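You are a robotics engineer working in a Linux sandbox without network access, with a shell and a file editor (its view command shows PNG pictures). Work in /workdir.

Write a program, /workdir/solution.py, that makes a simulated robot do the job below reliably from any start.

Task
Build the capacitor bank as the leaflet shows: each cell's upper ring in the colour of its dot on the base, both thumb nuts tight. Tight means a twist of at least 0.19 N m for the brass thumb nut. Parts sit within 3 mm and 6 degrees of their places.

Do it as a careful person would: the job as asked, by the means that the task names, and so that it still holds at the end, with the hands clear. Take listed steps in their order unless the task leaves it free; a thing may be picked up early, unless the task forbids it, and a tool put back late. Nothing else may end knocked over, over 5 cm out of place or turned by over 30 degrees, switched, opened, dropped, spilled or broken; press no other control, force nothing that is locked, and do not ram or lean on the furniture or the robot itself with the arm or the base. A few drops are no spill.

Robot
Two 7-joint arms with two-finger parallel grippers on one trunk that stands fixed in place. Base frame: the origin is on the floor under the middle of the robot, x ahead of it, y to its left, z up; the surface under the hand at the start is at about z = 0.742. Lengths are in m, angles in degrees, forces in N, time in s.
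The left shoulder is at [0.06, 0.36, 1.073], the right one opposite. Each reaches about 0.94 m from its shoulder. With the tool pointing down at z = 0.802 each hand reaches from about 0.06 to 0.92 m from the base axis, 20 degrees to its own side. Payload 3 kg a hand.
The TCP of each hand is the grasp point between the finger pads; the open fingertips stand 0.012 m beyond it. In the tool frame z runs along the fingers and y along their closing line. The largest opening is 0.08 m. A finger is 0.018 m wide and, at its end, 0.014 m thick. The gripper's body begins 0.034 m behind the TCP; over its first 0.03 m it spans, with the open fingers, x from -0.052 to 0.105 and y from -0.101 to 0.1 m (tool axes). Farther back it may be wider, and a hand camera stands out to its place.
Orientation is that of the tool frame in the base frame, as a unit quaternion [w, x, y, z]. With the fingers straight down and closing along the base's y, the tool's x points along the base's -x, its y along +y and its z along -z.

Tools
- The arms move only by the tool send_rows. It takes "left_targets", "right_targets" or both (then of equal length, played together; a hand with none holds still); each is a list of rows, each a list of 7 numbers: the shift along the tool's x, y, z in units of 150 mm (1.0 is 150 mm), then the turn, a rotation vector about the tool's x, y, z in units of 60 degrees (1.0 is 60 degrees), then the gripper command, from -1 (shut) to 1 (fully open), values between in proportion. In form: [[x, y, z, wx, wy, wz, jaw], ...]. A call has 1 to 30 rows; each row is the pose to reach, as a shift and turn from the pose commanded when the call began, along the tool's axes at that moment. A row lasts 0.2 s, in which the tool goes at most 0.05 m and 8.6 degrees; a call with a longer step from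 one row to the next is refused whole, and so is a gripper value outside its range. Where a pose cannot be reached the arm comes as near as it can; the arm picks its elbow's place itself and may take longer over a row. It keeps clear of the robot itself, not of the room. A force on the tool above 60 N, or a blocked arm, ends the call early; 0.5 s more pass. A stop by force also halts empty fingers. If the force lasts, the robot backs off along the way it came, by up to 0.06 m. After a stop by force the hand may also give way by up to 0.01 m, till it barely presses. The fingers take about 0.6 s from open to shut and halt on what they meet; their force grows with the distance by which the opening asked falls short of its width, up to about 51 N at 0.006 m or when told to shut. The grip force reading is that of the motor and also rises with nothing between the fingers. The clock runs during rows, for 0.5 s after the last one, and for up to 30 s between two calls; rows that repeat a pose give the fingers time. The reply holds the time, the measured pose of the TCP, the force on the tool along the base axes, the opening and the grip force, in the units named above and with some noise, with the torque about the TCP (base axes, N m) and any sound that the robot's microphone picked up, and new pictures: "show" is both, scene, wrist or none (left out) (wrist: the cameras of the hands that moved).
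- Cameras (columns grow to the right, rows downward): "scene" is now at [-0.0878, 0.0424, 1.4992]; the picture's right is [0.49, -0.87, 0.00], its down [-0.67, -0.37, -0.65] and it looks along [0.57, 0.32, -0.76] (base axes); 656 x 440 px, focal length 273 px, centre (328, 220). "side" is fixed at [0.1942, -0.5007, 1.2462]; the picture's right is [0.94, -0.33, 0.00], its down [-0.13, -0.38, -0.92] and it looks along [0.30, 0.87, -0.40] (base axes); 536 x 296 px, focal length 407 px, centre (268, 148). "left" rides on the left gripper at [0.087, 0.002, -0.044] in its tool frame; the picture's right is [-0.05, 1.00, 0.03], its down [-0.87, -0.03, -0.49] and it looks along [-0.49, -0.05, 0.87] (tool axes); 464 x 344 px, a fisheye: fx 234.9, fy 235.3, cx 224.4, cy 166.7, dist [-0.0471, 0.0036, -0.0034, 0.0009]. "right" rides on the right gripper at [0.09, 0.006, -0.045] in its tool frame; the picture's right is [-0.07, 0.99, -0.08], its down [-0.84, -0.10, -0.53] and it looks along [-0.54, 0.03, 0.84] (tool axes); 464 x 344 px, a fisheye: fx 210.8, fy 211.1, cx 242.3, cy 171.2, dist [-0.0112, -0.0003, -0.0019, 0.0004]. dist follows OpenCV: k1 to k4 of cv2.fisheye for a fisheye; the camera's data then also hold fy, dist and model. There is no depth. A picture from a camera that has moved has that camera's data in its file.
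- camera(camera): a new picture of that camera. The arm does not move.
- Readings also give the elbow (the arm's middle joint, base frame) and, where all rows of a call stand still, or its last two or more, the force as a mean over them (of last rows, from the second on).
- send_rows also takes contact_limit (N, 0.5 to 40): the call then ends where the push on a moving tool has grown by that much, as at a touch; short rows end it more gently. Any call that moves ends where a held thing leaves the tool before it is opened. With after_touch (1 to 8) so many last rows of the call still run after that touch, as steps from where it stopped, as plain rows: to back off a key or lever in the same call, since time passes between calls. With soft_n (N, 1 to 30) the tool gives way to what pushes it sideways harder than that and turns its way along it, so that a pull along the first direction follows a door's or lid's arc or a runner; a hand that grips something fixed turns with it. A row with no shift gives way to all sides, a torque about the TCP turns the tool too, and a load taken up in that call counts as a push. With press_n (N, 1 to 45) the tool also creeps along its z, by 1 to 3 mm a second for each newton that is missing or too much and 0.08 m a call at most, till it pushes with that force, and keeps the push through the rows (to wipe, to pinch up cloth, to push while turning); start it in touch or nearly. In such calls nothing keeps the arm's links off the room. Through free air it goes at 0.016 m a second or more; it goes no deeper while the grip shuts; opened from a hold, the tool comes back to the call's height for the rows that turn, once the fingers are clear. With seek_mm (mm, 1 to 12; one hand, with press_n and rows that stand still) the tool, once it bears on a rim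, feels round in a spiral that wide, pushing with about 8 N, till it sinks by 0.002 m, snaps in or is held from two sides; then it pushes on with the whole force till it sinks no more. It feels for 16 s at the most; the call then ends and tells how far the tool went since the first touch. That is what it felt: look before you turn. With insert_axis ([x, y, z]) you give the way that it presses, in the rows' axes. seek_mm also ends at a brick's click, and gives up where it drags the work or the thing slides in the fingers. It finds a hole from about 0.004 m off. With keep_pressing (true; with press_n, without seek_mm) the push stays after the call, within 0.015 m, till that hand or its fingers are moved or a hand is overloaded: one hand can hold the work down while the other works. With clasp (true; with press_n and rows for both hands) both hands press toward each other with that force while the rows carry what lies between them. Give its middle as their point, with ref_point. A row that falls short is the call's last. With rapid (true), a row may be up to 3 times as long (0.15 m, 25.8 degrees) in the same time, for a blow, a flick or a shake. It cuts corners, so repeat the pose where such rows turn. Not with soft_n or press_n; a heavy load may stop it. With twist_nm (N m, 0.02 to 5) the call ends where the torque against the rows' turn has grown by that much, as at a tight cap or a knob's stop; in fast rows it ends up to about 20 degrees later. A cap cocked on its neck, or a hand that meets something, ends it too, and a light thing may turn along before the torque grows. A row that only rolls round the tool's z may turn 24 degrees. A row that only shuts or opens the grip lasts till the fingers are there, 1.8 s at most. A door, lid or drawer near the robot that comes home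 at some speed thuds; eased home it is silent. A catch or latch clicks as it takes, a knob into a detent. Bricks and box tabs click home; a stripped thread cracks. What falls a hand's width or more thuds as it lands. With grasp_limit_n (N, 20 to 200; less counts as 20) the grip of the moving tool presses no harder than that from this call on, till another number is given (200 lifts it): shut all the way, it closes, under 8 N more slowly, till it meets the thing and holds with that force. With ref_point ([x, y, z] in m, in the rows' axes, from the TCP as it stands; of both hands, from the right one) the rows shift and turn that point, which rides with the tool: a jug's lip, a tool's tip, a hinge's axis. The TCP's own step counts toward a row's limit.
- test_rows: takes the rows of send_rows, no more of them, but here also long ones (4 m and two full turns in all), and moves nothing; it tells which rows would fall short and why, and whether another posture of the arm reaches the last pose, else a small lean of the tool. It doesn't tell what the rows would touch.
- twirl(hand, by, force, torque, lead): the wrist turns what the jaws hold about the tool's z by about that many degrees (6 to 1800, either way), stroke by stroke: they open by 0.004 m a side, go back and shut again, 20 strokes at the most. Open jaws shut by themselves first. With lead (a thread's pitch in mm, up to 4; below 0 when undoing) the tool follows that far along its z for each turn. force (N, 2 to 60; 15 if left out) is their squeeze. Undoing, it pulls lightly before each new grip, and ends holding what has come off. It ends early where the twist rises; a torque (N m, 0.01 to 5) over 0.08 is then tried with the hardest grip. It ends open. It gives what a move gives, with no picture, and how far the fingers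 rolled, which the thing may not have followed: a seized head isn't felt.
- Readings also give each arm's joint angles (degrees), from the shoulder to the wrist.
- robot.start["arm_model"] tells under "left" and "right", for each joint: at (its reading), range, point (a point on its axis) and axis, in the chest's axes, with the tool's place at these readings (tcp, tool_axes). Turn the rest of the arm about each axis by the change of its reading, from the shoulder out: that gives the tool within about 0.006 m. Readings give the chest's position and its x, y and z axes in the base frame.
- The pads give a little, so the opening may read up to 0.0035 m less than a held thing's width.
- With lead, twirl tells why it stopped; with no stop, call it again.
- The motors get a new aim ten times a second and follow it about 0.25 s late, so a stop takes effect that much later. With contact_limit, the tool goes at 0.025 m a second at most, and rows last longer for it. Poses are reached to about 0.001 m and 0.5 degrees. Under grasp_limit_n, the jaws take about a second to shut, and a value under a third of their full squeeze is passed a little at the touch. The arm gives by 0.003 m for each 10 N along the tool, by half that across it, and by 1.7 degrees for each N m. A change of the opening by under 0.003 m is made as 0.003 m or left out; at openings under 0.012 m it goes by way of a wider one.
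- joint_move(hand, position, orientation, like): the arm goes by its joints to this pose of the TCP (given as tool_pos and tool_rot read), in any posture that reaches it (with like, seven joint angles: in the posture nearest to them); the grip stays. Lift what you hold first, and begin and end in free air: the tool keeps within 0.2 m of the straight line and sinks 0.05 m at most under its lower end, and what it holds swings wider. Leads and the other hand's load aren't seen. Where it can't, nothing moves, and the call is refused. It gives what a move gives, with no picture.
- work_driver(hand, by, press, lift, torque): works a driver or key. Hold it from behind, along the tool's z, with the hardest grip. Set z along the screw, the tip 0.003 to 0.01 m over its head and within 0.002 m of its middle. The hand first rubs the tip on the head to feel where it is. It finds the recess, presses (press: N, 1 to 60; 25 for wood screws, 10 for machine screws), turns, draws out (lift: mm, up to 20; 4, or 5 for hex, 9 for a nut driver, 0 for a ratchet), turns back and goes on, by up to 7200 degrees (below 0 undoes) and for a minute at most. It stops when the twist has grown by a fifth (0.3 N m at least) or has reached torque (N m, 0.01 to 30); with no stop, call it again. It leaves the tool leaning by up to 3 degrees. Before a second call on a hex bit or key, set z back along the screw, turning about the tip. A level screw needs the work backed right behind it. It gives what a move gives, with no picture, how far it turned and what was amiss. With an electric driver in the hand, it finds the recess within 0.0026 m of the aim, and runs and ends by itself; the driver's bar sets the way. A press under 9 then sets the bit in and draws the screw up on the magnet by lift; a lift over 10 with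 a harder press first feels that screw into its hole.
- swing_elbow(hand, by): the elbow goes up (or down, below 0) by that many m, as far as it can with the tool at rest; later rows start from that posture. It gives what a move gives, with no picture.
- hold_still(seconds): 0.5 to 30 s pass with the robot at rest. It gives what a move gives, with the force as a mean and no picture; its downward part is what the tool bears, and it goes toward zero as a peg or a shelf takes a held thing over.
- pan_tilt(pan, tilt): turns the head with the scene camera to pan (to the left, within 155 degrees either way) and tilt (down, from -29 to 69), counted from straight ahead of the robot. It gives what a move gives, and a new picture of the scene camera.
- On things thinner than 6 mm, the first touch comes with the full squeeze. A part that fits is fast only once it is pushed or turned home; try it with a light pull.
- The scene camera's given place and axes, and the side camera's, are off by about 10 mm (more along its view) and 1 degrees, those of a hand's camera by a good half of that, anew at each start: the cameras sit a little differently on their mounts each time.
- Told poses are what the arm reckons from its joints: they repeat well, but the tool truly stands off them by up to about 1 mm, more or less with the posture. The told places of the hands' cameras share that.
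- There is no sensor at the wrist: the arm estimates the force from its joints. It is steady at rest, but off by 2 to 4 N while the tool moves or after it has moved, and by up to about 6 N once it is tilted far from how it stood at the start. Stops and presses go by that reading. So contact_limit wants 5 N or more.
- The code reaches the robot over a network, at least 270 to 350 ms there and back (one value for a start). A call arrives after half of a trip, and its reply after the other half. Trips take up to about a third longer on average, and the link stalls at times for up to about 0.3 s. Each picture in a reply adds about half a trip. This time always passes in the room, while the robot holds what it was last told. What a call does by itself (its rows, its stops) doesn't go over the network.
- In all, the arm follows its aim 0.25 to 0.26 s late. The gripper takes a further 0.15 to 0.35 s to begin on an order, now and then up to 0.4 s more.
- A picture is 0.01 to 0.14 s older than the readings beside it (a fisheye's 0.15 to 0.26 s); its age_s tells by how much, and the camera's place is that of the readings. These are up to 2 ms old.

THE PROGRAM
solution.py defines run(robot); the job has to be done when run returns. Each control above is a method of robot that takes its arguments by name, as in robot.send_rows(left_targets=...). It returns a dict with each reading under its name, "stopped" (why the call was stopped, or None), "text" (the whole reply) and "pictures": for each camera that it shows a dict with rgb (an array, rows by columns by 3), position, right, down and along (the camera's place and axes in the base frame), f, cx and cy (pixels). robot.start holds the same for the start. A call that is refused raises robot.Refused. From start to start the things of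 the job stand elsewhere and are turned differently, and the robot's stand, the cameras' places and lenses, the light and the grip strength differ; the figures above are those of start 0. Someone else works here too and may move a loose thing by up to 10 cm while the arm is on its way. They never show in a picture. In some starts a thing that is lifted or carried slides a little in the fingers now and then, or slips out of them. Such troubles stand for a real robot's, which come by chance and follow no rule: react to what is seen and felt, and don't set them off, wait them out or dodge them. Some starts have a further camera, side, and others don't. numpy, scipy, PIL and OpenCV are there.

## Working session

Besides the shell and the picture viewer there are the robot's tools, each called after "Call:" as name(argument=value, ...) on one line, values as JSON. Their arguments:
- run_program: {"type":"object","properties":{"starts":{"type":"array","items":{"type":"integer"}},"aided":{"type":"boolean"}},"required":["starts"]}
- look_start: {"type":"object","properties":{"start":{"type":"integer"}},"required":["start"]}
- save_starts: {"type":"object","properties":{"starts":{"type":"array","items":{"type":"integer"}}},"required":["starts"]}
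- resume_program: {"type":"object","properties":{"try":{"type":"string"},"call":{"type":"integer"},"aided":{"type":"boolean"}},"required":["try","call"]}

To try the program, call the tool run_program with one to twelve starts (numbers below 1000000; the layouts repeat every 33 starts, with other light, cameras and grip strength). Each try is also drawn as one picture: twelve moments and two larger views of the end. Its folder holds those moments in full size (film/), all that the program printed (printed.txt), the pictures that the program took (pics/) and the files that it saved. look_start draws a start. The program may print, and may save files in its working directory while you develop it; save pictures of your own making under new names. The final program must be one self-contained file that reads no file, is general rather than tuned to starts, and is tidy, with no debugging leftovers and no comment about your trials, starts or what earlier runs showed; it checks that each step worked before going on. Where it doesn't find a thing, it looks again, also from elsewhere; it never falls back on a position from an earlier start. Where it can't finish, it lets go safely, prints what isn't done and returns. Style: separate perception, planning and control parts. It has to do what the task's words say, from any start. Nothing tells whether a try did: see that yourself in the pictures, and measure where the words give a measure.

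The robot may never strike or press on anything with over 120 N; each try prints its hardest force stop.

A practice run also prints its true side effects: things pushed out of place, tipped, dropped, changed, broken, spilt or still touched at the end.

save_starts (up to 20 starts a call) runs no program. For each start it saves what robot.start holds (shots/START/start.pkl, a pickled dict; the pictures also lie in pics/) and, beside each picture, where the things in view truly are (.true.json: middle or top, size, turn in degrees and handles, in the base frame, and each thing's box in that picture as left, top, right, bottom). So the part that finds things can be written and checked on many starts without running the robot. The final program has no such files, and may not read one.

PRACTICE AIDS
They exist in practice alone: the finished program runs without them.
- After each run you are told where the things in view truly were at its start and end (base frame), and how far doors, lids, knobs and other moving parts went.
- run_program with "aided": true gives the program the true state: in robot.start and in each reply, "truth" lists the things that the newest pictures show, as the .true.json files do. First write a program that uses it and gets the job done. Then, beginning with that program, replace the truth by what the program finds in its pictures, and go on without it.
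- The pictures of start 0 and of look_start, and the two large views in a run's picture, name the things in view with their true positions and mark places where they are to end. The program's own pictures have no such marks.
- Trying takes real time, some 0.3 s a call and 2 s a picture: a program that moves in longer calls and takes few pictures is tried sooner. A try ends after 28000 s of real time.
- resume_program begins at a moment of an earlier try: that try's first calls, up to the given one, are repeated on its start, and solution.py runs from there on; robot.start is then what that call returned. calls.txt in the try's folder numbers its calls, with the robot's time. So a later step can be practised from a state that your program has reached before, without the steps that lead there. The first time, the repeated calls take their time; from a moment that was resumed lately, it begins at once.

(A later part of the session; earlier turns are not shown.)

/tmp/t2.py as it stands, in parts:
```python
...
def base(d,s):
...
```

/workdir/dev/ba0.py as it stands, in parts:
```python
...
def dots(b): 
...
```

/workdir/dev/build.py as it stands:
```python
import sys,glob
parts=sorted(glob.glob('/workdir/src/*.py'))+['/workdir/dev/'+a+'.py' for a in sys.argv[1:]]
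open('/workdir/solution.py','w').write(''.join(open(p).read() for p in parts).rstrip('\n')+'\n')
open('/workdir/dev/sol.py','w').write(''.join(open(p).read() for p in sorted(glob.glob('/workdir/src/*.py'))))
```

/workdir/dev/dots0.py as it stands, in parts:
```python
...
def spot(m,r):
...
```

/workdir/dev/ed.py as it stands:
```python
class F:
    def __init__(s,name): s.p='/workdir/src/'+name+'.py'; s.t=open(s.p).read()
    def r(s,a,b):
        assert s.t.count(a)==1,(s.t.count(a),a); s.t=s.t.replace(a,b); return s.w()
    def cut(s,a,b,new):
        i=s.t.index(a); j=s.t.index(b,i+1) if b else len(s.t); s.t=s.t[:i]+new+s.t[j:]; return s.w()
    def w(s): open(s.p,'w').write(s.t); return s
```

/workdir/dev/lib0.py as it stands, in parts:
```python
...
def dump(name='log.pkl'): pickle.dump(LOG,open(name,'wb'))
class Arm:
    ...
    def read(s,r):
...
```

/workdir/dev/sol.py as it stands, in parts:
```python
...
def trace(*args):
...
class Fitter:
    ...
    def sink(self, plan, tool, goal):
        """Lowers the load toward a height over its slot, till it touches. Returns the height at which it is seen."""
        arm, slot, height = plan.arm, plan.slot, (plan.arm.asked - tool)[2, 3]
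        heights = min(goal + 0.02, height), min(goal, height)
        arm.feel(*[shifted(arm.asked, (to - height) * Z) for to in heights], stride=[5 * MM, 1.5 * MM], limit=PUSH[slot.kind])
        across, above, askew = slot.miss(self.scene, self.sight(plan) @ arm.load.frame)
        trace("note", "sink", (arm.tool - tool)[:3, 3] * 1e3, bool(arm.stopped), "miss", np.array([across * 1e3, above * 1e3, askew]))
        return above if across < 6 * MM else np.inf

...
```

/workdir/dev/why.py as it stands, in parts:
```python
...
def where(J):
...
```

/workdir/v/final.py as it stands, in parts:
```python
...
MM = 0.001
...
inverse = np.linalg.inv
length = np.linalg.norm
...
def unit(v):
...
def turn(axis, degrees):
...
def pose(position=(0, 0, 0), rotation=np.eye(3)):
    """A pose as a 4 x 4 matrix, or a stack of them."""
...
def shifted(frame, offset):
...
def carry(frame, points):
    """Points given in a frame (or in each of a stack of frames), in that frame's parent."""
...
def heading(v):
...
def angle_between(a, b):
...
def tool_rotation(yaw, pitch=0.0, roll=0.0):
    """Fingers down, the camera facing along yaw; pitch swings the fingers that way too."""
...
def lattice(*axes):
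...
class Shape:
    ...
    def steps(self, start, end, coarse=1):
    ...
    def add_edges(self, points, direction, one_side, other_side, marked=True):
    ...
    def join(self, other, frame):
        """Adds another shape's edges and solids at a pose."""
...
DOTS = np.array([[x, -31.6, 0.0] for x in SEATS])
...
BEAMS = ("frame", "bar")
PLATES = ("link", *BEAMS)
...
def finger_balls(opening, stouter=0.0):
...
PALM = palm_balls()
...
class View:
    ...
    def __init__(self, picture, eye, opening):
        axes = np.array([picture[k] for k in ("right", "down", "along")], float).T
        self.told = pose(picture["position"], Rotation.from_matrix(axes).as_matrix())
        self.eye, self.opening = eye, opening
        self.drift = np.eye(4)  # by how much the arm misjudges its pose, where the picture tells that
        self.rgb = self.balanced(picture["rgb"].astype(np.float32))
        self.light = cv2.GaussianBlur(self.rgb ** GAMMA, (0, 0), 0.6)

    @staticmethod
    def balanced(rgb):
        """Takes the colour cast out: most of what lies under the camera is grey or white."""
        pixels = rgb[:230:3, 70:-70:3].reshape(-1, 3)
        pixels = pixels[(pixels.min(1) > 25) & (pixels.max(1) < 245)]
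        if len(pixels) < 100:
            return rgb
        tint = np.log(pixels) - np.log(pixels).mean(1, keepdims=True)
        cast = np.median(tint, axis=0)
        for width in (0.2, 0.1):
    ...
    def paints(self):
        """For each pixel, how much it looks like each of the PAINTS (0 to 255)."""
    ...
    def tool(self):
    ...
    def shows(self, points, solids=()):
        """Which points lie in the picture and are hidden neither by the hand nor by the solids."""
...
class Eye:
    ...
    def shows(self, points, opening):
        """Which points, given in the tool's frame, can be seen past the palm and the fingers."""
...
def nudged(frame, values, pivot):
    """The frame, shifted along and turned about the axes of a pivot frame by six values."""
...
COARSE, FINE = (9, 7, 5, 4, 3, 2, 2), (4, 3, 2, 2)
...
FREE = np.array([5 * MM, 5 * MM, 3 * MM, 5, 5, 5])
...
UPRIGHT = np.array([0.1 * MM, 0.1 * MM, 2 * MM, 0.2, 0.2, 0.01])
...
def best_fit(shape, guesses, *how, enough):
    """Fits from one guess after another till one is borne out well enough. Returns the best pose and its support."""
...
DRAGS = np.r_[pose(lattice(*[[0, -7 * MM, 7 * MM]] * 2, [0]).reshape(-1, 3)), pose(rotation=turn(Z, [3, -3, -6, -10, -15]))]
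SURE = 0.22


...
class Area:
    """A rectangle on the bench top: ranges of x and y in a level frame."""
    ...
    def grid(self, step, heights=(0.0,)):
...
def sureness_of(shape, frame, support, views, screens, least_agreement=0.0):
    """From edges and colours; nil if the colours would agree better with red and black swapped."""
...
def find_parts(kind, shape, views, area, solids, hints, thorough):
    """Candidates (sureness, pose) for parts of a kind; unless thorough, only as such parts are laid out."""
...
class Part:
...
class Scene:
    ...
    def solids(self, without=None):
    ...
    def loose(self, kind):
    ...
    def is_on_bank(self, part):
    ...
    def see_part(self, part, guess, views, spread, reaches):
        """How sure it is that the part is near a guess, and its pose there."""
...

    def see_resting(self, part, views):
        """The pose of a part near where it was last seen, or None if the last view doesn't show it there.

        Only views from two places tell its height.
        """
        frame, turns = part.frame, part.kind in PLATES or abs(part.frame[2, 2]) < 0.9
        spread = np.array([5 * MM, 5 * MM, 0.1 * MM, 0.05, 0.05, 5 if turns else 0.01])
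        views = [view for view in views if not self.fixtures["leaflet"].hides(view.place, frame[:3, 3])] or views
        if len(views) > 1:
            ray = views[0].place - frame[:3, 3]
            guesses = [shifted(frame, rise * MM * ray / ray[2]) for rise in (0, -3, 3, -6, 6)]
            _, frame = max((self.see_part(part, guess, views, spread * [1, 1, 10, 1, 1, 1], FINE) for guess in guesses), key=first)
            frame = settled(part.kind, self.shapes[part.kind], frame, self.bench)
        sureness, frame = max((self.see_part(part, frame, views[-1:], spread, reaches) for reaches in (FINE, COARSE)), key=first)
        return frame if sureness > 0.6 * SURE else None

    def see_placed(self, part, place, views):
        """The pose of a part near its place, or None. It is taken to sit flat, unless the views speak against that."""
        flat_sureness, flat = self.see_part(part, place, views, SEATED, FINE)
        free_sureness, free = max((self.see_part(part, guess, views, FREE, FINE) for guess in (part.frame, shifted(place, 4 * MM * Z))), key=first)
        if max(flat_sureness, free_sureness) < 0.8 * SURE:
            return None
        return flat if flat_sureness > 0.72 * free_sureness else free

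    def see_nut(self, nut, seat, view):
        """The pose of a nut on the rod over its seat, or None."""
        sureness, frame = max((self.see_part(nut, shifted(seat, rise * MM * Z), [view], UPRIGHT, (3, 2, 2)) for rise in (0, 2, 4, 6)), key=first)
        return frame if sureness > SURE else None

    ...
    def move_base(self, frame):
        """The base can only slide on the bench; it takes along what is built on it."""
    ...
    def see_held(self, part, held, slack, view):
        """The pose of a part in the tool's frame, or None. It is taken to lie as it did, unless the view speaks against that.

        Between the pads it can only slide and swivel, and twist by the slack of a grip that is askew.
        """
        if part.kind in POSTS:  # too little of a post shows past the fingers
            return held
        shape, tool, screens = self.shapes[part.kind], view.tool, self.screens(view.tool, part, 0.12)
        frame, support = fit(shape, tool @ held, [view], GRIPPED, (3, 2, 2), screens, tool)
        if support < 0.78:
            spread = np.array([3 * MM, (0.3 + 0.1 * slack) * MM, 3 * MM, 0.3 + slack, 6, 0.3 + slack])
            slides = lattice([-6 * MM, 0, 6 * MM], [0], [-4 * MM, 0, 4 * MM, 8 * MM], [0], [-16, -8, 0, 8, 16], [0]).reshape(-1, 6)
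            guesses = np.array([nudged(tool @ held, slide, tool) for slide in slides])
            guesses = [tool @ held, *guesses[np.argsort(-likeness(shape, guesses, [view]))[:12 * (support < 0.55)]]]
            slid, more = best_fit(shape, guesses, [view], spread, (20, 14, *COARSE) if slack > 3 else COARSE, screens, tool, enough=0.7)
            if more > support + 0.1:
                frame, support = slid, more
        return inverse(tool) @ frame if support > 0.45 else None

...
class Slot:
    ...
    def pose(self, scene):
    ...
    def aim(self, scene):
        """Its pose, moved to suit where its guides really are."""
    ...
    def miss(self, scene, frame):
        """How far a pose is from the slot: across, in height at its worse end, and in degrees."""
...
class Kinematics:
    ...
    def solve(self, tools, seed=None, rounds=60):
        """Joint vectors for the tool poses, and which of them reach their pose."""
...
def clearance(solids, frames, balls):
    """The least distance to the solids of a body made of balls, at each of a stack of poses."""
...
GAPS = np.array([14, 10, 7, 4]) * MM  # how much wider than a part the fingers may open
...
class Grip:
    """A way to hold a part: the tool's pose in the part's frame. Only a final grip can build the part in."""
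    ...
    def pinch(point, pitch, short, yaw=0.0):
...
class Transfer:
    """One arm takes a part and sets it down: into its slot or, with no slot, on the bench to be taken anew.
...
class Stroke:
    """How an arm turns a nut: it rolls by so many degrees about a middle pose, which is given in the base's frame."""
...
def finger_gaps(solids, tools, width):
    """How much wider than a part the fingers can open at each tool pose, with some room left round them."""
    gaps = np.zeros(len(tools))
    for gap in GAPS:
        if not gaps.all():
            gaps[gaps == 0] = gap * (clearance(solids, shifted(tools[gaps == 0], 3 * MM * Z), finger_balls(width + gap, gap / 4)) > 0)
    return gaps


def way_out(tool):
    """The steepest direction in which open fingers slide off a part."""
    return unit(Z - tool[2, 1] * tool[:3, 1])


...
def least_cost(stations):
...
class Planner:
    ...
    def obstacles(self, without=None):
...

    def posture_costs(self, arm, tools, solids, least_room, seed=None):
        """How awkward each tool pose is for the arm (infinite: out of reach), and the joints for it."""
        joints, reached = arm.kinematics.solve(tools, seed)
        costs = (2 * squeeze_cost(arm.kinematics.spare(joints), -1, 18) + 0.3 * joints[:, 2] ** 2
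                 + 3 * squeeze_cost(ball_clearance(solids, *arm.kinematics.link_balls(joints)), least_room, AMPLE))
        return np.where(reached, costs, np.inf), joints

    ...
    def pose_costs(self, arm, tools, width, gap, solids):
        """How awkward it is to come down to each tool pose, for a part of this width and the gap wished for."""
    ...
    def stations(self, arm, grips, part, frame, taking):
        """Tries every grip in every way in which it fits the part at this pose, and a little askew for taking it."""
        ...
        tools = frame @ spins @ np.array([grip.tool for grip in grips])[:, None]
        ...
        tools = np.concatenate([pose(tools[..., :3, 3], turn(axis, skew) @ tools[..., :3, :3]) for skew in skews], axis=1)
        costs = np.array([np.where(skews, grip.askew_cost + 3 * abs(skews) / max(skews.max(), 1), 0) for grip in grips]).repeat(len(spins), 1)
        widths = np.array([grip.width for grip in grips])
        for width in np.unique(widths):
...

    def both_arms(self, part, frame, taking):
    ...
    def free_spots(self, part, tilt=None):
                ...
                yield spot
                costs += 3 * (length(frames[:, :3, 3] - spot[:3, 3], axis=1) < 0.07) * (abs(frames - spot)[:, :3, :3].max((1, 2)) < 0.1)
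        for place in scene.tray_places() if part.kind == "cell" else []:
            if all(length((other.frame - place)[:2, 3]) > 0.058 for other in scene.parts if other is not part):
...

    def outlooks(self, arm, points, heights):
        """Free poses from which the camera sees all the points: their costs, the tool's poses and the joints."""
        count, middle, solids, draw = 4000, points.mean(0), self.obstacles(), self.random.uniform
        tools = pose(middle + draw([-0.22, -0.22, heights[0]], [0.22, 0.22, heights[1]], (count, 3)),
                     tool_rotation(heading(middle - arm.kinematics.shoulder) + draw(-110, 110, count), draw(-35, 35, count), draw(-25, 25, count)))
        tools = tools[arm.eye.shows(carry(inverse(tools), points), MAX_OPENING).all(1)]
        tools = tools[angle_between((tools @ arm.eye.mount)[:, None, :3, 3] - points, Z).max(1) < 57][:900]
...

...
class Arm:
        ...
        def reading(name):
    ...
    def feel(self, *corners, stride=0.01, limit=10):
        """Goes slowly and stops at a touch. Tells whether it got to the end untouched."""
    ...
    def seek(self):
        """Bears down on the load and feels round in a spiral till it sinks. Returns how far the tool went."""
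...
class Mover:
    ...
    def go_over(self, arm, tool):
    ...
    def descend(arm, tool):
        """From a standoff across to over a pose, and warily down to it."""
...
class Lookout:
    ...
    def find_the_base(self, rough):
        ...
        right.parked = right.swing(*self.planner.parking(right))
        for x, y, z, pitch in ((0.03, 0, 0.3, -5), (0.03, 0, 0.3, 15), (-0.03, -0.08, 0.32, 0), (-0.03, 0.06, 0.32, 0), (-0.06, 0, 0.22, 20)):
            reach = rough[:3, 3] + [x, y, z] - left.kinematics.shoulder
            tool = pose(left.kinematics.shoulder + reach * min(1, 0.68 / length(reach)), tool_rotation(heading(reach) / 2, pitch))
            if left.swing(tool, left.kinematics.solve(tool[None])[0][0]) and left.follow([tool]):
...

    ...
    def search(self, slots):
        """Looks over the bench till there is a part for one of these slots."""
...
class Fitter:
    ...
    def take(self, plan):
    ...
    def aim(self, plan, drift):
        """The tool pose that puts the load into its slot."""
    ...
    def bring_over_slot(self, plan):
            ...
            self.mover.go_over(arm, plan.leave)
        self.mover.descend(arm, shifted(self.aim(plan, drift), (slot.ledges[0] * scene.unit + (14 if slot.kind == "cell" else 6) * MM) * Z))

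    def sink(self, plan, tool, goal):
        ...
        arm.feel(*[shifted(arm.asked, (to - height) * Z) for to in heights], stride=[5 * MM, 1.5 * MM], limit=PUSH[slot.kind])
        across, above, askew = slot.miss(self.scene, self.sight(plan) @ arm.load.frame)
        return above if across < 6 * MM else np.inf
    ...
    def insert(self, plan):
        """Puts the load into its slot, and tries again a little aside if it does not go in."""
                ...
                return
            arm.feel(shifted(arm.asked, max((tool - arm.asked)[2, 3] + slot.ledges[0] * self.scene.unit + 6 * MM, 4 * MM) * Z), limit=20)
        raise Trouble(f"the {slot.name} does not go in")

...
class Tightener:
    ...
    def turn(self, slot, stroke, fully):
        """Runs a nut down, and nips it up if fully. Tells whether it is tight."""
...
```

```bash
cd /workdir && cp -r src v/src_026 && cat > dev/wrap.py <<'E'
"""wraps lines over the limit at the shallowest bracket (before for / if / and, or after a comma); the AST stays the same"""
import glob,ast,re,sys
W=120
def split(l,stack0):
    stack=list(stack0); q=None; best=None
    for i,c in enumerate(l):
        if q:
            if c==q: q=None
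            continue
        if c in '"\'': q=c
        elif c=='#': break
        elif c in '([{': stack.append(i+1)
        elif c in ')]}': stack.pop()
        elif c==' ' and stack and l[:i].strip():
            kind=0 if re.match(r' (for|if) ',l[i:]) else 1 if l[i-1]==',' else 2 if re.match(r' (and|or|else|\+|\*) ',l[i:]) else None
            if kind==1 and re.search(r'(for|lambda) [\w, ]*,$',l[:i]) and not re.search(r' in [\w, ]*,$',l[:i]): continue
            if kind is not None and i<=W and stack[-1]+len(l)-i-1<=W and stack[-1]<72:
                key=(len(stack),kind,-i)
                if best is None or key<best[0]: best=key,l[:i]+'\n'+' '*stack[-1]+l[i+1:]
    return best and best[1],stack
for p in sorted(glob.glob('/workdir/src/*.py')):
    t=open(p).read(); out=[]; stack=[]; doc=False
    for l in t.split('\n'):
        n=l.count('"""')
        if doc or n:
            doc^=n==1; new=None
        else: new,stack=split(l,stack)
        if len(l)>W and 'trace(' not in l:
            if new and '  # ' not in l and not stack: l=new; print(new) if 'v' in sys.argv else 0
            else: print('LEFT',p[13:-3],l.strip()) if 'v' not in sys.argv else 0
        out.append(l)
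    o='\n'.join(out); assert ast.dump(ast.parse(o))==ast.dump(ast.parse(t))
    if 'write' in sys.argv: open(p,'w').write(o)
E
python3 dev/wrap.py
```

```text
LEFT b_shapes self.add_edges(centre + start[0] * out + start[1] * Z, np.cross(Z, out), before[0] * out + before[1] * Z,
LEFT b_shapes self.add_edges(centre + self.steps(*[half * (sum(sides) + end * axes[k]) for end in (-1, 1)]), axes[k], *sides,
LEFT e_find if frame[2, 3] < bench + (height + 2.5 * (height < 30)) * shape.unit:  # in the tray a cell stands a little higher
LEFT e_find sureness = sureness_of(shape, frame, support, views, screens, 0.2 * (part.kind in ("link", "nut")))  # glare can bleach these
LEFT e_find """The pose of a part in the tool's frame, or None. It is taken to lie as it did, unless the view speaks against that.
LEFT f_aleaflet top_links = [Slot(f"upper link {k + 1}", "link", PITCH * (2 * k - 1), 77, (5,), dict.fromkeys(cells[2 * k + 1:2 * k + 3], 0.4))
LEFT g_plan for lying in pose(rotation=turn(X, [90, -90])):  # from end to end: over the terminals, or across from rim to rim
LEFT g_plan grips += [Grip(pinch(-1.5 * mm * Z, pitch, 7), wide, 4, False) for pitch in (-158, -154, -90, -68, -64, 42, 90, 180)]  # when fallen
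LEFT g_plan tests = [lambda t: np.where(angle_between(t[:, :3, 2], -Z) < 66, (angle_between(t[:, :3, 2], -Z) / 50) ** 2, np.inf),
LEFT g_plan lambda t: np.where(clearance(solids, shifted(t, 1.5 * MM * Z), finger_balls(width + GAPS[-1])) > 0.2 * MM, 0, np.inf),
LEFT g_plan """The best way to turn the nut of a slot, with the fingers clear of the post and the elbow clear of the room."""
LEFT h_arm self.load, self.held, self.slack = None, None, 0.0  # the part in the fingers, its pose there, how askew it was taken
LEFT h_arm self.joints, self.force, self.twist = np.radians(reading("joint angles")), reading("force"), reading("moment")[2]
LEFT j_job self.mover.go_over(arm, shifted(plan.leave, -0.1 * scene.base[:3, 1] * (slot.kind == "bar")))  # a bar would hide the bank
LEFT j_job self.scene.move_base(shifted(self.scene.base, arm.seek()))  # once the load is in, the loose base goes along
LEFT j_job print(f"{self.plan.arm.side} hand: {self.plan.part.kind} to {self.plan.slot.name if self.plan.slot else 'a free spot'}")
```

```bash
cd /workdir && python3 - <<'E'
import sys; sys.path.insert(0,'dev')
from ed import F
f=F('b_shapes')
f.r('''                self.add_edges(centre + start[0] * out + start[1] * Z, np.cross(Z, out), before[0] * out + before[1] * Z,
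                               normal[0] * out + normal[1] * Z, paints[k] != paints[k - 1] or normal @ before < 0.3)
''','''                self.add_edges(centre + start[0] * out + start[1] * Z, np.cross(Z, out),
                               before[0] * out + before[1] * Z, normal[0] * out + normal[1] * Z,
                               marked=paints[k] != paints[k - 1] or normal @ before < 0.3)
''')
f.r('''            self.add_edges(centre + self.steps(*[half * (sum(sides) + end * axes[k]) for end in (-1, 1)]), axes[k], *sides,
                           marked=paint != "copper")  # on copper a glint hides the edge
''','''            points = centre + self.steps(*[half * (sum(sides) + end * axes[k]) for end in (-1, 1)])
            self.add_edges(points, axes[k], *sides, marked=paint != "copper")  # on copper a glint hides the edge
''')
f=F('e_find')
f.r('''            if frame[2, 3] < bench + (height + 2.5 * (height < 30)) * shape.unit:  # in the tray a cell stands a little higher
''','''            leeway = 2.5 * (height < 30)  # none for a standing cell: in the tray it stands only a little higher
            if frame[2, 3] < bench + (height + leeway) * shape.unit:
''')
f.r('''        sureness = sureness_of(shape, frame, support, views, screens, 0.2 * (part.kind in ("link", "nut")))  # glare can bleach these
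''','''        shiny = part.kind in ("link", "nut")  # glare can bleach their colours
        sureness = sureness_of(shape, frame, support, views, screens, least_agreement=0.2 * shiny)
''')
f.r('''        """The pose of a part in the tool's frame, or None. It is taken to lie as it did, unless the view speaks against that.

        Between the pads it can only slide and swivel, and twist by the slack of a grip that is askew.
''','''        """The pose of a part in the tool's frame, or None.

        It is taken to lie as it did, unless the view speaks against that. Between the pads it can only slide
        and swivel, and twist by the slack of a grip that is askew.
''')
f.r('''            _, frame = max((self.see_part(part, guess, views, spread * [1, 1, 10, 1, 1, 1], FINE) for guess in guesses), key=first)
''','''            _, frame = self.see_best(part, guesses, views, spread * [1, 1, 10, 1, 1, 1], FINE)
''')
f.r('''        free_sureness, free = max((self.see_part(part, guess, views, FREE, FINE) for guess in (part.frame, shifted(place, 4 * MM * Z))), key=first)
''','''        free_sureness, free = self.see_best(part, [part.frame, shifted(place, 4 * MM * Z)], views, FREE, FINE)
''')
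f.r('''        sureness, frame = max((self.see_part(nut, shifted(seat, rise * MM * Z), [view], UPRIGHT, (3, 2, 2)) for rise in (0, 2, 4, 6)), key=first)
''','''        guesses = [shifted(seat, rise * MM * Z) for rise in (0, 2, 4, 6)]
        sureness, frame = self.see_best(nut, guesses, [view], UPRIGHT, (3, 2, 2))
''')
f.r('''        sureness, frame = max((self.see_part(part, frame, views[-1:], spread, reaches) for reaches in (FINE, COARSE)), key=first)
''','''        fits = [self.see_part(part, frame, views[-1:], spread, reaches) for reaches in (FINE, COARSE)]
        sureness, frame = max(fits, key=first)
''')
f.r('''    def see_resting(self, part, views):''','''    def see_best(self, part, guesses, *how):
        return max((self.see_part(part, guess, *how) for guess in guesses), key=first)

    def see_resting(self, part, views):''')
f.r('''            slides = lattice([-6 * MM, 0, 6 * MM], [0], [-4 * MM, 0, 4 * MM, 8 * MM], [0], [-16, -8, 0, 8, 16], [0]).reshape(-1, 6)
            guesses = np.array([nudged(tool @ held, slide, tool) for slide in slides])
''','''            guesses = np.array([nudged(tool @ held, slip, tool) for slip in SLIPS])
''')
f.r('''SURE = 0.22
''','''# How a part may have slid and swivelled between the pads.
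SLIPS = lattice([-6 * MM, 0, 6 * MM], [0], [-4 * MM, 0, 4 * MM, 8 * MM], [0], [-16, -8, 0, 8, 16], [0]).reshape(-1, 6)
SURE = 0.22
''')
f.r('''            slid, more = best_fit(shape, guesses, [view], spread, (20, 14, *COARSE) if slack > 3 else COARSE, screens, tool, enough=0.7)
''','''            reaches = (20, 14, *COARSE) if slack > 3 else COARSE
            slid, more = best_fit(shape, guesses, [view], spread, reaches, screens, tool, enough=0.7)
''')
F('f_aleaflet').r('''77, (5,), dict.fromkeys(cells[2 * k + 1:2 * k + 3], 0.4))
                 for k in range(2)]''','''77, (5,),
                      dict.fromkeys(cells[2 * k + 1:2 * k + 3], 0.4)) for k in range(2)]''')
f=F('g_plan')
f.r('''        for lying in pose(rotation=turn(X, [90, -90])):  # from end to end: over the terminals, or across from rim to rim
''','''        # From end to end: over the terminals, or across from rim to rim.
        for lying in pose(rotation=turn(X, [90, -90])):
''')
f.r('''        grips += [Grip(pinch(-1.5 * mm * Z, pitch, 7), wide, 4, False) for pitch in (-158, -154, -90, -68, -64, 42, 90, 180)]  # when fallen
''','''        grips += [Grip(pinch(-1.5 * mm * Z, pitch, 7), wide, 4, False)  # when it has fallen
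                  for pitch in (-158, -154, -90, -68, -64, 42, 90, 180)]
''')
f.r('''        tests = [lambda t: np.where(angle_between(t[:, :3, 2], -Z) < 66, (angle_between(t[:, :3, 2], -Z) / 50) ** 2, np.inf),
''','''        fingers = finger_balls(width + GAPS[-1])
        tests = [lambda t: np.where(lean(t) < 66, (lean(t) / 50) ** 2, np.inf),
''').r('''shifted(t, 1.5 * MM * Z), finger_balls(width + GAPS[-1]))''','''shifted(t, 1.5 * MM * Z), fingers)''')
f.r('''def way_out(tool):''','''def lean(tools):
    return angle_between(tools[:, :3, 2], -Z)


def way_out(tool):''')
f.r('with the fingers clear of the post and the elbow clear of the room','with the fingers clear of the post and the elbow of the room')
f.r('''    def posture_costs(self, arm,''','''    @staticmethod
    def posture_costs(arm,''')
f.r('''        costs = np.array([np.where(skews, grip.askew_cost + 3 * abs(skews) / max(skews.max(), 1), 0) for grip in grips]).repeat(len(spins), 1)
''','''        shares = abs(skews) / max(skews.max(), 1)
        costs = np.array([np.where(skews, grip.askew_cost + 3 * shares, 0) for grip in grips]).repeat(len(spins), 1)
''')
f.r('''        tools = pose(middle + draw([-0.22, -0.22, heights[0]], [0.22, 0.22, heights[1]], (count, 3)),
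                     tool_rotation(heading(middle - arm.kinematics.shoulder) + draw(-110, 110, count), draw(-35, 35, count), draw(-25, 25, count)))
''','''        places = middle + draw([-0.22, -0.22, heights[0]], [0.22, 0.22, heights[1]], (count, 3))
        yaws = heading(middle - arm.kinematics.shoulder) + draw(-110, 110, count)
        tools = pose(places, tool_rotation(yaws, draw(-35, 35, count), draw(-25, 25, count)))
''')
f.r('''                costs += 3 * (length(frames[:, :3, 3] - spot[:3, 3], axis=1) < 0.07) * (abs(frames - spot)[:, :3, :3].max((1, 2)) < 0.1)
''','''                turned_alike = abs(frames - spot)[:, :3, :3].max((1, 2)) < 0.1
                costs += 3 * turned_alike * (length(frames[:, :3, 3] - spot[:3, 3], axis=1) < 0.07)
''')
f.r('''            gaps[gaps == 0] = gap * (clearance(solids, shifted(tools[gaps == 0], 3 * MM * Z), finger_balls(width + gap, gap / 4)) > 0)
''','''            room = clearance(solids, shifted(tools[gaps == 0], 3 * MM * Z), finger_balls(width + gap, gap / 4))
            gaps[gaps == 0] = gap * (room > 0)
''')
f=F('h_arm')
f.r('''        self.load, self.held, self.slack = None, None, 0.0  # the part in the fingers, its pose there, how askew it was taken
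''','''        self.load, self.held = None, None  # the part in the fingers, and its pose there
        self.slack = 0.0  # how askew it was taken
''').r('''        self.joints, self.force, self.twist = np.radians(reading("joint angles")), reading("force"), reading("moment")[2]
''','''        self.joints = np.radians(reading("joint angles"))
        self.force, self.twist = reading("force"), reading("moment")[2]
''')
f=F('j_job')
f.r('''        self.mover.go_over(arm, shifted(plan.leave, -0.1 * scene.base[:3, 1] * (slot.kind == "bar")))  # a bar would hide the bank
''','''        aside = -0.1 * scene.base[:3, 1] * (slot.kind == "bar")  # from overhead, a bar hides the bank
        self.mover.go_over(arm, shifted(plan.leave, aside))
''').r('''        self.mover.descend(arm, shifted(self.aim(plan, drift), (slot.ledges[0] * scene.unit + (14 if slot.kind == "cell" else 6) * MM) * Z))
''','''        height = slot.ledges[0] * scene.unit + (14 if slot.kind == "cell" else 6) * MM
        self.mover.descend(arm, shifted(self.aim(plan, drift), height * Z))
''').r('''                self.scene.move_base(shifted(self.scene.base, arm.seek()))  # once the load is in, the loose base goes along
''','''                way = arm.seek()  # once the load is in, the loose base goes along
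                self.scene.move_base(shifted(self.scene.base, way))
''').r('''            arm.feel(shifted(arm.asked, max((tool - arm.asked)[2, 3] + slot.ledges[0] * self.scene.unit + 6 * MM, 4 * MM) * Z), limit=20)
''','''            rise = (tool - arm.asked)[2, 3] + slot.ledges[0] * self.scene.unit + 6 * MM
            arm.feel(shifted(arm.asked, max(rise, 4 * MM) * Z), limit=20)
''').r('''            print(f"{self.plan.arm.side} hand: {self.plan.part.kind} to {self.plan.slot.name if self.plan.slot else 'a free spot'}")
''','''            goal = self.plan.slot.name if self.plan.slot else "a free spot"
            print(f"{self.plan.arm.side} hand: {self.plan.part.kind} to {goal}")
''').r('across, above, askew = slot.miss','across, above, _ = slot.miss').r('above * 1e3, askew]','above * 1e3, _]')
f=F('i_move')
f.r('''        for x, y, z, pitch in ((0.03, 0, 0.3, -5), (0.03, 0, 0.3, 15), (-0.03, -0.08, 0.32, 0), (-0.03, 0.06, 0.32, 0), (-0.06, 0, 0.22, 20)):
''','''        for x, y, z, pitch in ((0.03, 0, 0.3, -5), (0.03, 0, 0.3, 15), (-0.03, -0.08, 0.32, 0),
                               (-0.03, 0.06, 0.32, 0), (-0.06, 0, 0.22, 20)):
''')
E
python3 dev/wrap.py; python3 dev/wrap.py v | awk 'NR%2==1{print "..." substr($0,length($0)-38)} NR%2==0{sub(/^ +/,""); print "      >> " substr($0,1,50)}' | paste - - 
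```

```text
....pi * radius / self.spacing / coarse)),	      >> endpoint=False)
... h] if i == k else self.steps(-h, h, 2)	      >> for i, h in enumerate(half)]).reshape(-1, 3)
... * self.unit), half * self.unit, False,	      >> np.array(holes) * self.unit))
...MM, 7 * MM]] * 2, [0]).reshape(-1, 3)),	      >> pose(rotation=turn(Z, [3, -3, -6, -10, -15]))]
...ck", "black": "red"}.get(paint, paint))	      >> for paint in PAINTS])[paints]
...iew.place - points) * normals).sum(-1),	      >> 0) * (view.shows(points, screens) if screens else 
..., 1.5), "bar": np.arange(-90, 90, 1.5),	      >> "link": np.arange(-90, 90, 6)}.get(kind, [0])
...urn(X, LEAFLET_LEAN)) @ pose(-0.2 * Z),	      >> (0.35, 0.38, 0.2))}
...urn(X, tilt)) for x, y, _ in tray.holes	      >> for tilt in (0, 180)]
...- 5 * MM * Z, turn(Z, heading(along))),	      >> (0.14, 0.05, 0.01))
...nd], views, area, self.solids(), hints,	      >> thorough)]
... self.kind and (np.abs(self.miss(scene,	      >> part.frame)) / leeway < [2.7 * MM, self.play * MM,
...d, kind, cell.x, 85, (5,), {cell: 0.6})	      >> for kind, cell in (("red post", cells[0]), ("black
... = pose(np.array(model["tcp"]) + chest,	      >> Rotation.from_matrix(np.array(model["tool_axes"]).
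...(change) * cross + (1 - np.cos(change))	      >> * (cross @ cross))
... :2], axis=1) - length(self.wrist[:2]),	      >> shoulder[:, 2] - self.wrist[2]) - self.span
...se(0, 2, 1) @ eased + 1e-5 * np.eye(6),	      >> error[..., None]))[..., 0]
...-8 * mm * Z, pitch, 7), wide, 4, False)	      >> for pitch in (-158, -154, -108, -86, -82, 60, 63, 
...above(-7 * mm, pitch), thick, 6, False)	      >> for pitch in range(-30, 31, 15)]
... / 2, pitch, yaw=90), long, 1.5, False)	      >> for pitch in range(-30, 46, 15)]
... yaw=90), 10 * mm, 1 + abs(pitch) / 15)	      >> for pitch in (-10, 0, 10)]
...   standing = [other for other in parts	      >> if other is not part and abs(angle_between(other.f
...d, marks), axis=-1).max(1), 0.08, 0.01)	      >> for failed in self.failures)
..., tool[None], plan.grip.width, GAPS[2],	      >> self.obstacles(plan.part))[0])
....obstacles(part), pose(rotation=turn(Z,	      >> np.arange(0, 360, 180 if part.kind in PLATES else 
...tools[..., :3, :3]) for skew in skews],	      >> axis=1)
...[chosen].reshape(-1, 4, 4), width, gap,	      >> solids).reshape(-1, costs.shape[1])
...t if grip.final or not slot else np.inf	      >> for grip in take.grips]
...rm, part, take.grips[k], take.tools[k],	      >> leaves[arm].tools[k], slot))
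...e(self.scene), False) for slot in slots	      >> if slot not in leaves})
...t.fromkeys(slot.kind for slot in slots)	      >> for part in self.scene.loose(kind)]
...outer(spans, direction) + 4 * Z) * MM),	      >> self.scene.shapes[part.kind].balls)
...part, shifted(part.frame, way), True)),	      >> 20) + 20 * length(top + way - goal)
...e_costs(arm, tools, 0, GAPS[2], solids)	      >> for tools in (starts, shifted(starts, way))) / 2
...elf.both_arms(part, spot, False), None)	      >> for spot in self.free_spots(part)]
... points = Area(scene.mat, (-0.3, 0.36),	      >> (-0.18 if part.kind in BEAMS else -0.15, 0.15)).gr
... yaws = [90, 270, 60, 300, 120, 240, 0,	      >> 180] if stance[2, 2] < 0.99 else [0, 45, 90, 135] 
....018 * side for side in (X, Y, -X, -Y)]	      >> + [carry(sized, DOTS * MM)])
...ds, kinematics.forward(path)[0], body),	      >> ball_clearance(solids, *kinematics.link_balls(path
...nger_balls(grip.width + GAPS[2])])), 0,	      >> 4 * MM)
...           options.append((costs.min(),	      >> Stroke(arm, sweep, inverse(self.scene.base) @ tool
...lder + turn(Z, ahead) @ [0.32, 0, 0.3],	      >> tool_rotation(ahead + 80 * (arm.side == "left")))
...+ reach * min(1, 0.68 / length(reach)),	      >> tool_rotation(heading(reach) / 2, pitch))
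...       stops = (stop for x, y in places	      >> for stop in self.planner.views_of(arm, carry(self.
...in heights], stride=[5 * MM, 1.5 * MM],	      >> limit=PUSH[slot.kind])
```

```bash
cd /workdir && export OMP_NUM_THREADS=1 OPENBLAS_NUM_THREADS=1 && python3 - <<'E'
import sys; sys.path.insert(0,'dev')
from ed import F
F('b_shapes').r('''        angles = np.linspace(0, 2 * np.pi, max(least, round(2 * np.pi * radius / self.spacing / coarse)), endpoint=False)
''','''        count = max(least, round(2 * np.pi * radius / self.spacing / coarse))
        angles = np.linspace(0, 2 * np.pi, count, endpoint=False)
''')
f=F('e_find')
f.r('''        weight = np.maximum((unit(view.place - points) * normals).sum(-1), 0) * (view.shows(points, screens) if screens else seen)
''','''        facing = np.maximum((unit(view.place - points) * normals).sum(-1), 0)
        weight = facing * (view.shows(points, screens) if screens else seen)
''')
f.r('''        yaws = {"frame": np.arange(-90, 90, 1.5), "bar": np.arange(-90, 90, 1.5), "link": np.arange(-90, 90, 6)}.get(kind, [0])
''','''        yaws = np.arange(-90, 90, 1.5 if kind in BEAMS else 6) if kind in PLATES else [0]
''')
f.r('''                found += [(sureness, Part(kind, frame))
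                          for sureness, frame in find_parts(kind, self.shapes[kind], views, area, self.solids(), hints, thorough)]
''','''                candidates = find_parts(kind, self.shapes[kind], views, area, self.solids(), hints, thorough)
                found += [(sureness, Part(kind, frame)) for sureness, frame in candidates]
''')
f.r('''turn(X, tilt)) for x, y, _ in tray.holes for tilt in (0, 180)]''','''turn(X, tilt))
                for x, y, _ in tray.holes for tilt in (0, 180)]''')
F('f_aleaflet').r('''        return part.kind == self.kind and (np.abs(self.miss(scene, part.frame)) / leeway < [2.7 * MM, self.play * MM, 5]).all()
''','''        limits = leeway * np.array([2.7 * MM, self.play * MM, 5])
        return part.kind == self.kind and (np.abs(self.miss(scene, part.frame)) < limits).all()
''')
F('f_kin').r('''            frames[:, :3, :3] = frames[:, :3, :3] @ (np.eye(3) + np.sin(change) * cross + (1 - np.cos(change)) * (cross @ cross))
''','''            rotation = np.eye(3) + np.sin(change) * cross + (1 - np.cos(change)) * (cross @ cross)
            frames[:, :3, :3] = frames[:, :3, :3] @ rotation
''').r('''            step = (eased @ np.linalg.solve(slopes.transpose(0, 2, 1) @ eased + 1e-5 * np.eye(6), error[..., None]))[..., 0]
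''','''            damped = slopes.transpose(0, 2, 1) @ eased + 1e-5 * np.eye(6)
            step = (eased @ np.linalg.solve(damped, error[..., None]))[..., 0]
''')
f=F('g_plan')
f.r('''        return np.isfinite(self.pose_costs(plan.arm, tool[None], plan.grip.width, GAPS[2], self.obstacles(plan.part))[0])
''','''        costs = self.pose_costs(plan.arm, tool[None], plan.grip.width, GAPS[2], self.obstacles(plan.part))
        return np.isfinite(costs[0])
''').r('''        solids, spins = self.obstacles(part), pose(rotation=turn(Z, np.arange(0, 360, 180 if part.kind in PLATES else 10)))
''','''        solids = self.obstacles(part)
        spins = pose(rotation=turn(Z, np.arange(0, 360, 180 if part.kind in PLATES else 10)))
''').r('''        tools = np.concatenate([pose(tools[..., :3, 3], turn(axis, skew) @ tools[..., :3, :3]) for skew in skews], axis=1)
''','''        tools = np.hstack([pose(tools[..., :3, 3], turn(axis, skew) @ tools[..., :3, :3]) for skew in skews])
''').r('''            costs[chosen] += self.pose_costs(arm, tools[chosen].reshape(-1, 4, 4), width, gap, solids).reshape(-1, costs.shape[1])
''','''            more = self.pose_costs(arm, tools[chosen].reshape(-1, 4, 4), width, gap, solids)
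            costs[chosen] += more.reshape(-1, costs.shape[1])
''').r('''            costs = take.costs + leaves[arm].costs + [grip.cost if grip.final or not slot else np.inf for grip in take.grips]
''','''            costs = take.costs + leaves[arm].costs + 0.4 * arm.parked
            costs += [grip.cost if grip.final or not slot else np.inf for grip in take.grips]
''').r('Transfer(costs[k] + 0.4 * arm.parked, arm','Transfer(costs[k], arm').r('''        scene, parts = self.scene, [part for kind in dict.fromkeys(slot.kind for slot in slots) for part in self.scene.loose(kind)]
''','''        parts = [part for kind in dict.fromkeys(slot.kind for slot in slots) for part in self.scene.loose(kind)]
''').r('return not scene.is_on_bank(part), abs','return not self.scene.is_on_bank(part), abs').r('''            room = clearance(solids, shifted(part.frame, (np.outer(spans, direction) + 4 * Z) * MM), self.scene.shapes[part.kind].balls)
''','''            frames = shifted(part.frame, (np.outer(spans, direction) + 4 * Z) * MM)
            room = clearance(solids, frames, self.scene.shapes[part.kind].balls)
''').r('''            onward = min(least_cost(self.both_arms(part, shifted(part.frame, way), True)), 20) + 20 * length(top + way - goal)
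''','''            takes = self.both_arms(part, shifted(part.frame, way), True)
            onward = min(least_cost(takes), 20) + 20 * length(top + way - goal)
''').r('''        points = Area(scene.mat, (-0.3, 0.36), (-0.18 if part.kind in BEAMS else -0.15, 0.15)).grid(0.01, [height]).reshape(-1, 3)
        yaws = [90, 270, 60, 300, 120, 240, 0, 180] if stance[2, 2] < 0.99 else [0, 45, 90, 135] if part.kind == "link" else [0]
''','''        area = Area(scene.mat, (-0.3, 0.36), (-0.18 if part.kind in BEAMS else -0.15, 0.15))
        points = area.grid(0.01, [height]).reshape(-1, 3)
        if stance[2, 2] < 0.99:
            yaws = [90, 270, 60, 300, 120, 240, 0, 180]
        else:
            yaws = [0, 45, 90, 135] if part.kind == "link" else [0]
''').r('''        dots = np.vstack([carry(sized, DOTS[::5] * MM) + 0.018 * side for side in (X, Y, -X, -Y)] + [carry(sized, DOTS * MM)])
        _, tools, joints = self.outlooks(arm, dots, (0.14, 0.28))
''','''        dots = carry(sized, DOTS * MM)
        margin = [dots[::5] + 0.018 * side for side in (X, Y, -X, -Y)]
        _, tools, joints = self.outlooks(arm, np.vstack([*margin, dots]), (0.14, 0.28))
''').r('''            for row in tools:
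                costs += 0.3''','''            hand = np.vstack([PALM, finger_balls(grip.width + GAPS[2])])
            for row in tools:
                costs += 0.3''').r('clearance(solids, row, np.vstack([PALM, finger_balls(grip.width + GAPS[2])]))','clearance(solids, row, hand)').r('''            options.append((costs.min(), Stroke(arm, sweep, inverse(self.scene.base) @ tools[3, np.argmin(costs)], grip.width)))
''','''            middle = inverse(self.scene.base) @ tools[3, np.argmin(costs)]
            options.append((costs.min(), Stroke(arm, sweep, middle, grip.width)))
''')
E
python3 dev/wrap.py write; python3 dev/final.py; python3 dev/build.py rec; timeout 560 python3 dev/mock.py 0 0.03 1 2>&1 | tail -22 | cut -c1-120
```

```text
unused run 2532
unused __lt__ 1477
2540 lines; over 120/130/140: [0, 0, 0]
left hand: cell to cell 1
trouble: the bank is not where it was
left hand: cell to cell 2
left hand: cell to cell 4
left hand: cell to cell 6
left hand: link to upper link 1
left hand: link to upper link 2
trouble: the bank is not where it was
left hand: red post to red post
left hand: black post to black post
trouble: the bank is not where it was
left hand: bar to clamp bar
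left hand: nut to left thumb nut
left hand: nut to a free spot
left hand: nut to right thumb nut
left hand: turning the right thumb nut
left hand: turning the left thumb nut
left hand: turning the right thumb nut
trouble: the right thumb nut is not where it was
left hand: turning the right thumb nut
the bank is built
758 calls 1284 s
```

```bash
cd /workdir; rm -rf v/src_029; cp -r src v/src_029; python3 dev/build.py rec; df -h /workdir | tail -1
```

```text
/dev/vda        252G   16G   66G  19% /
```

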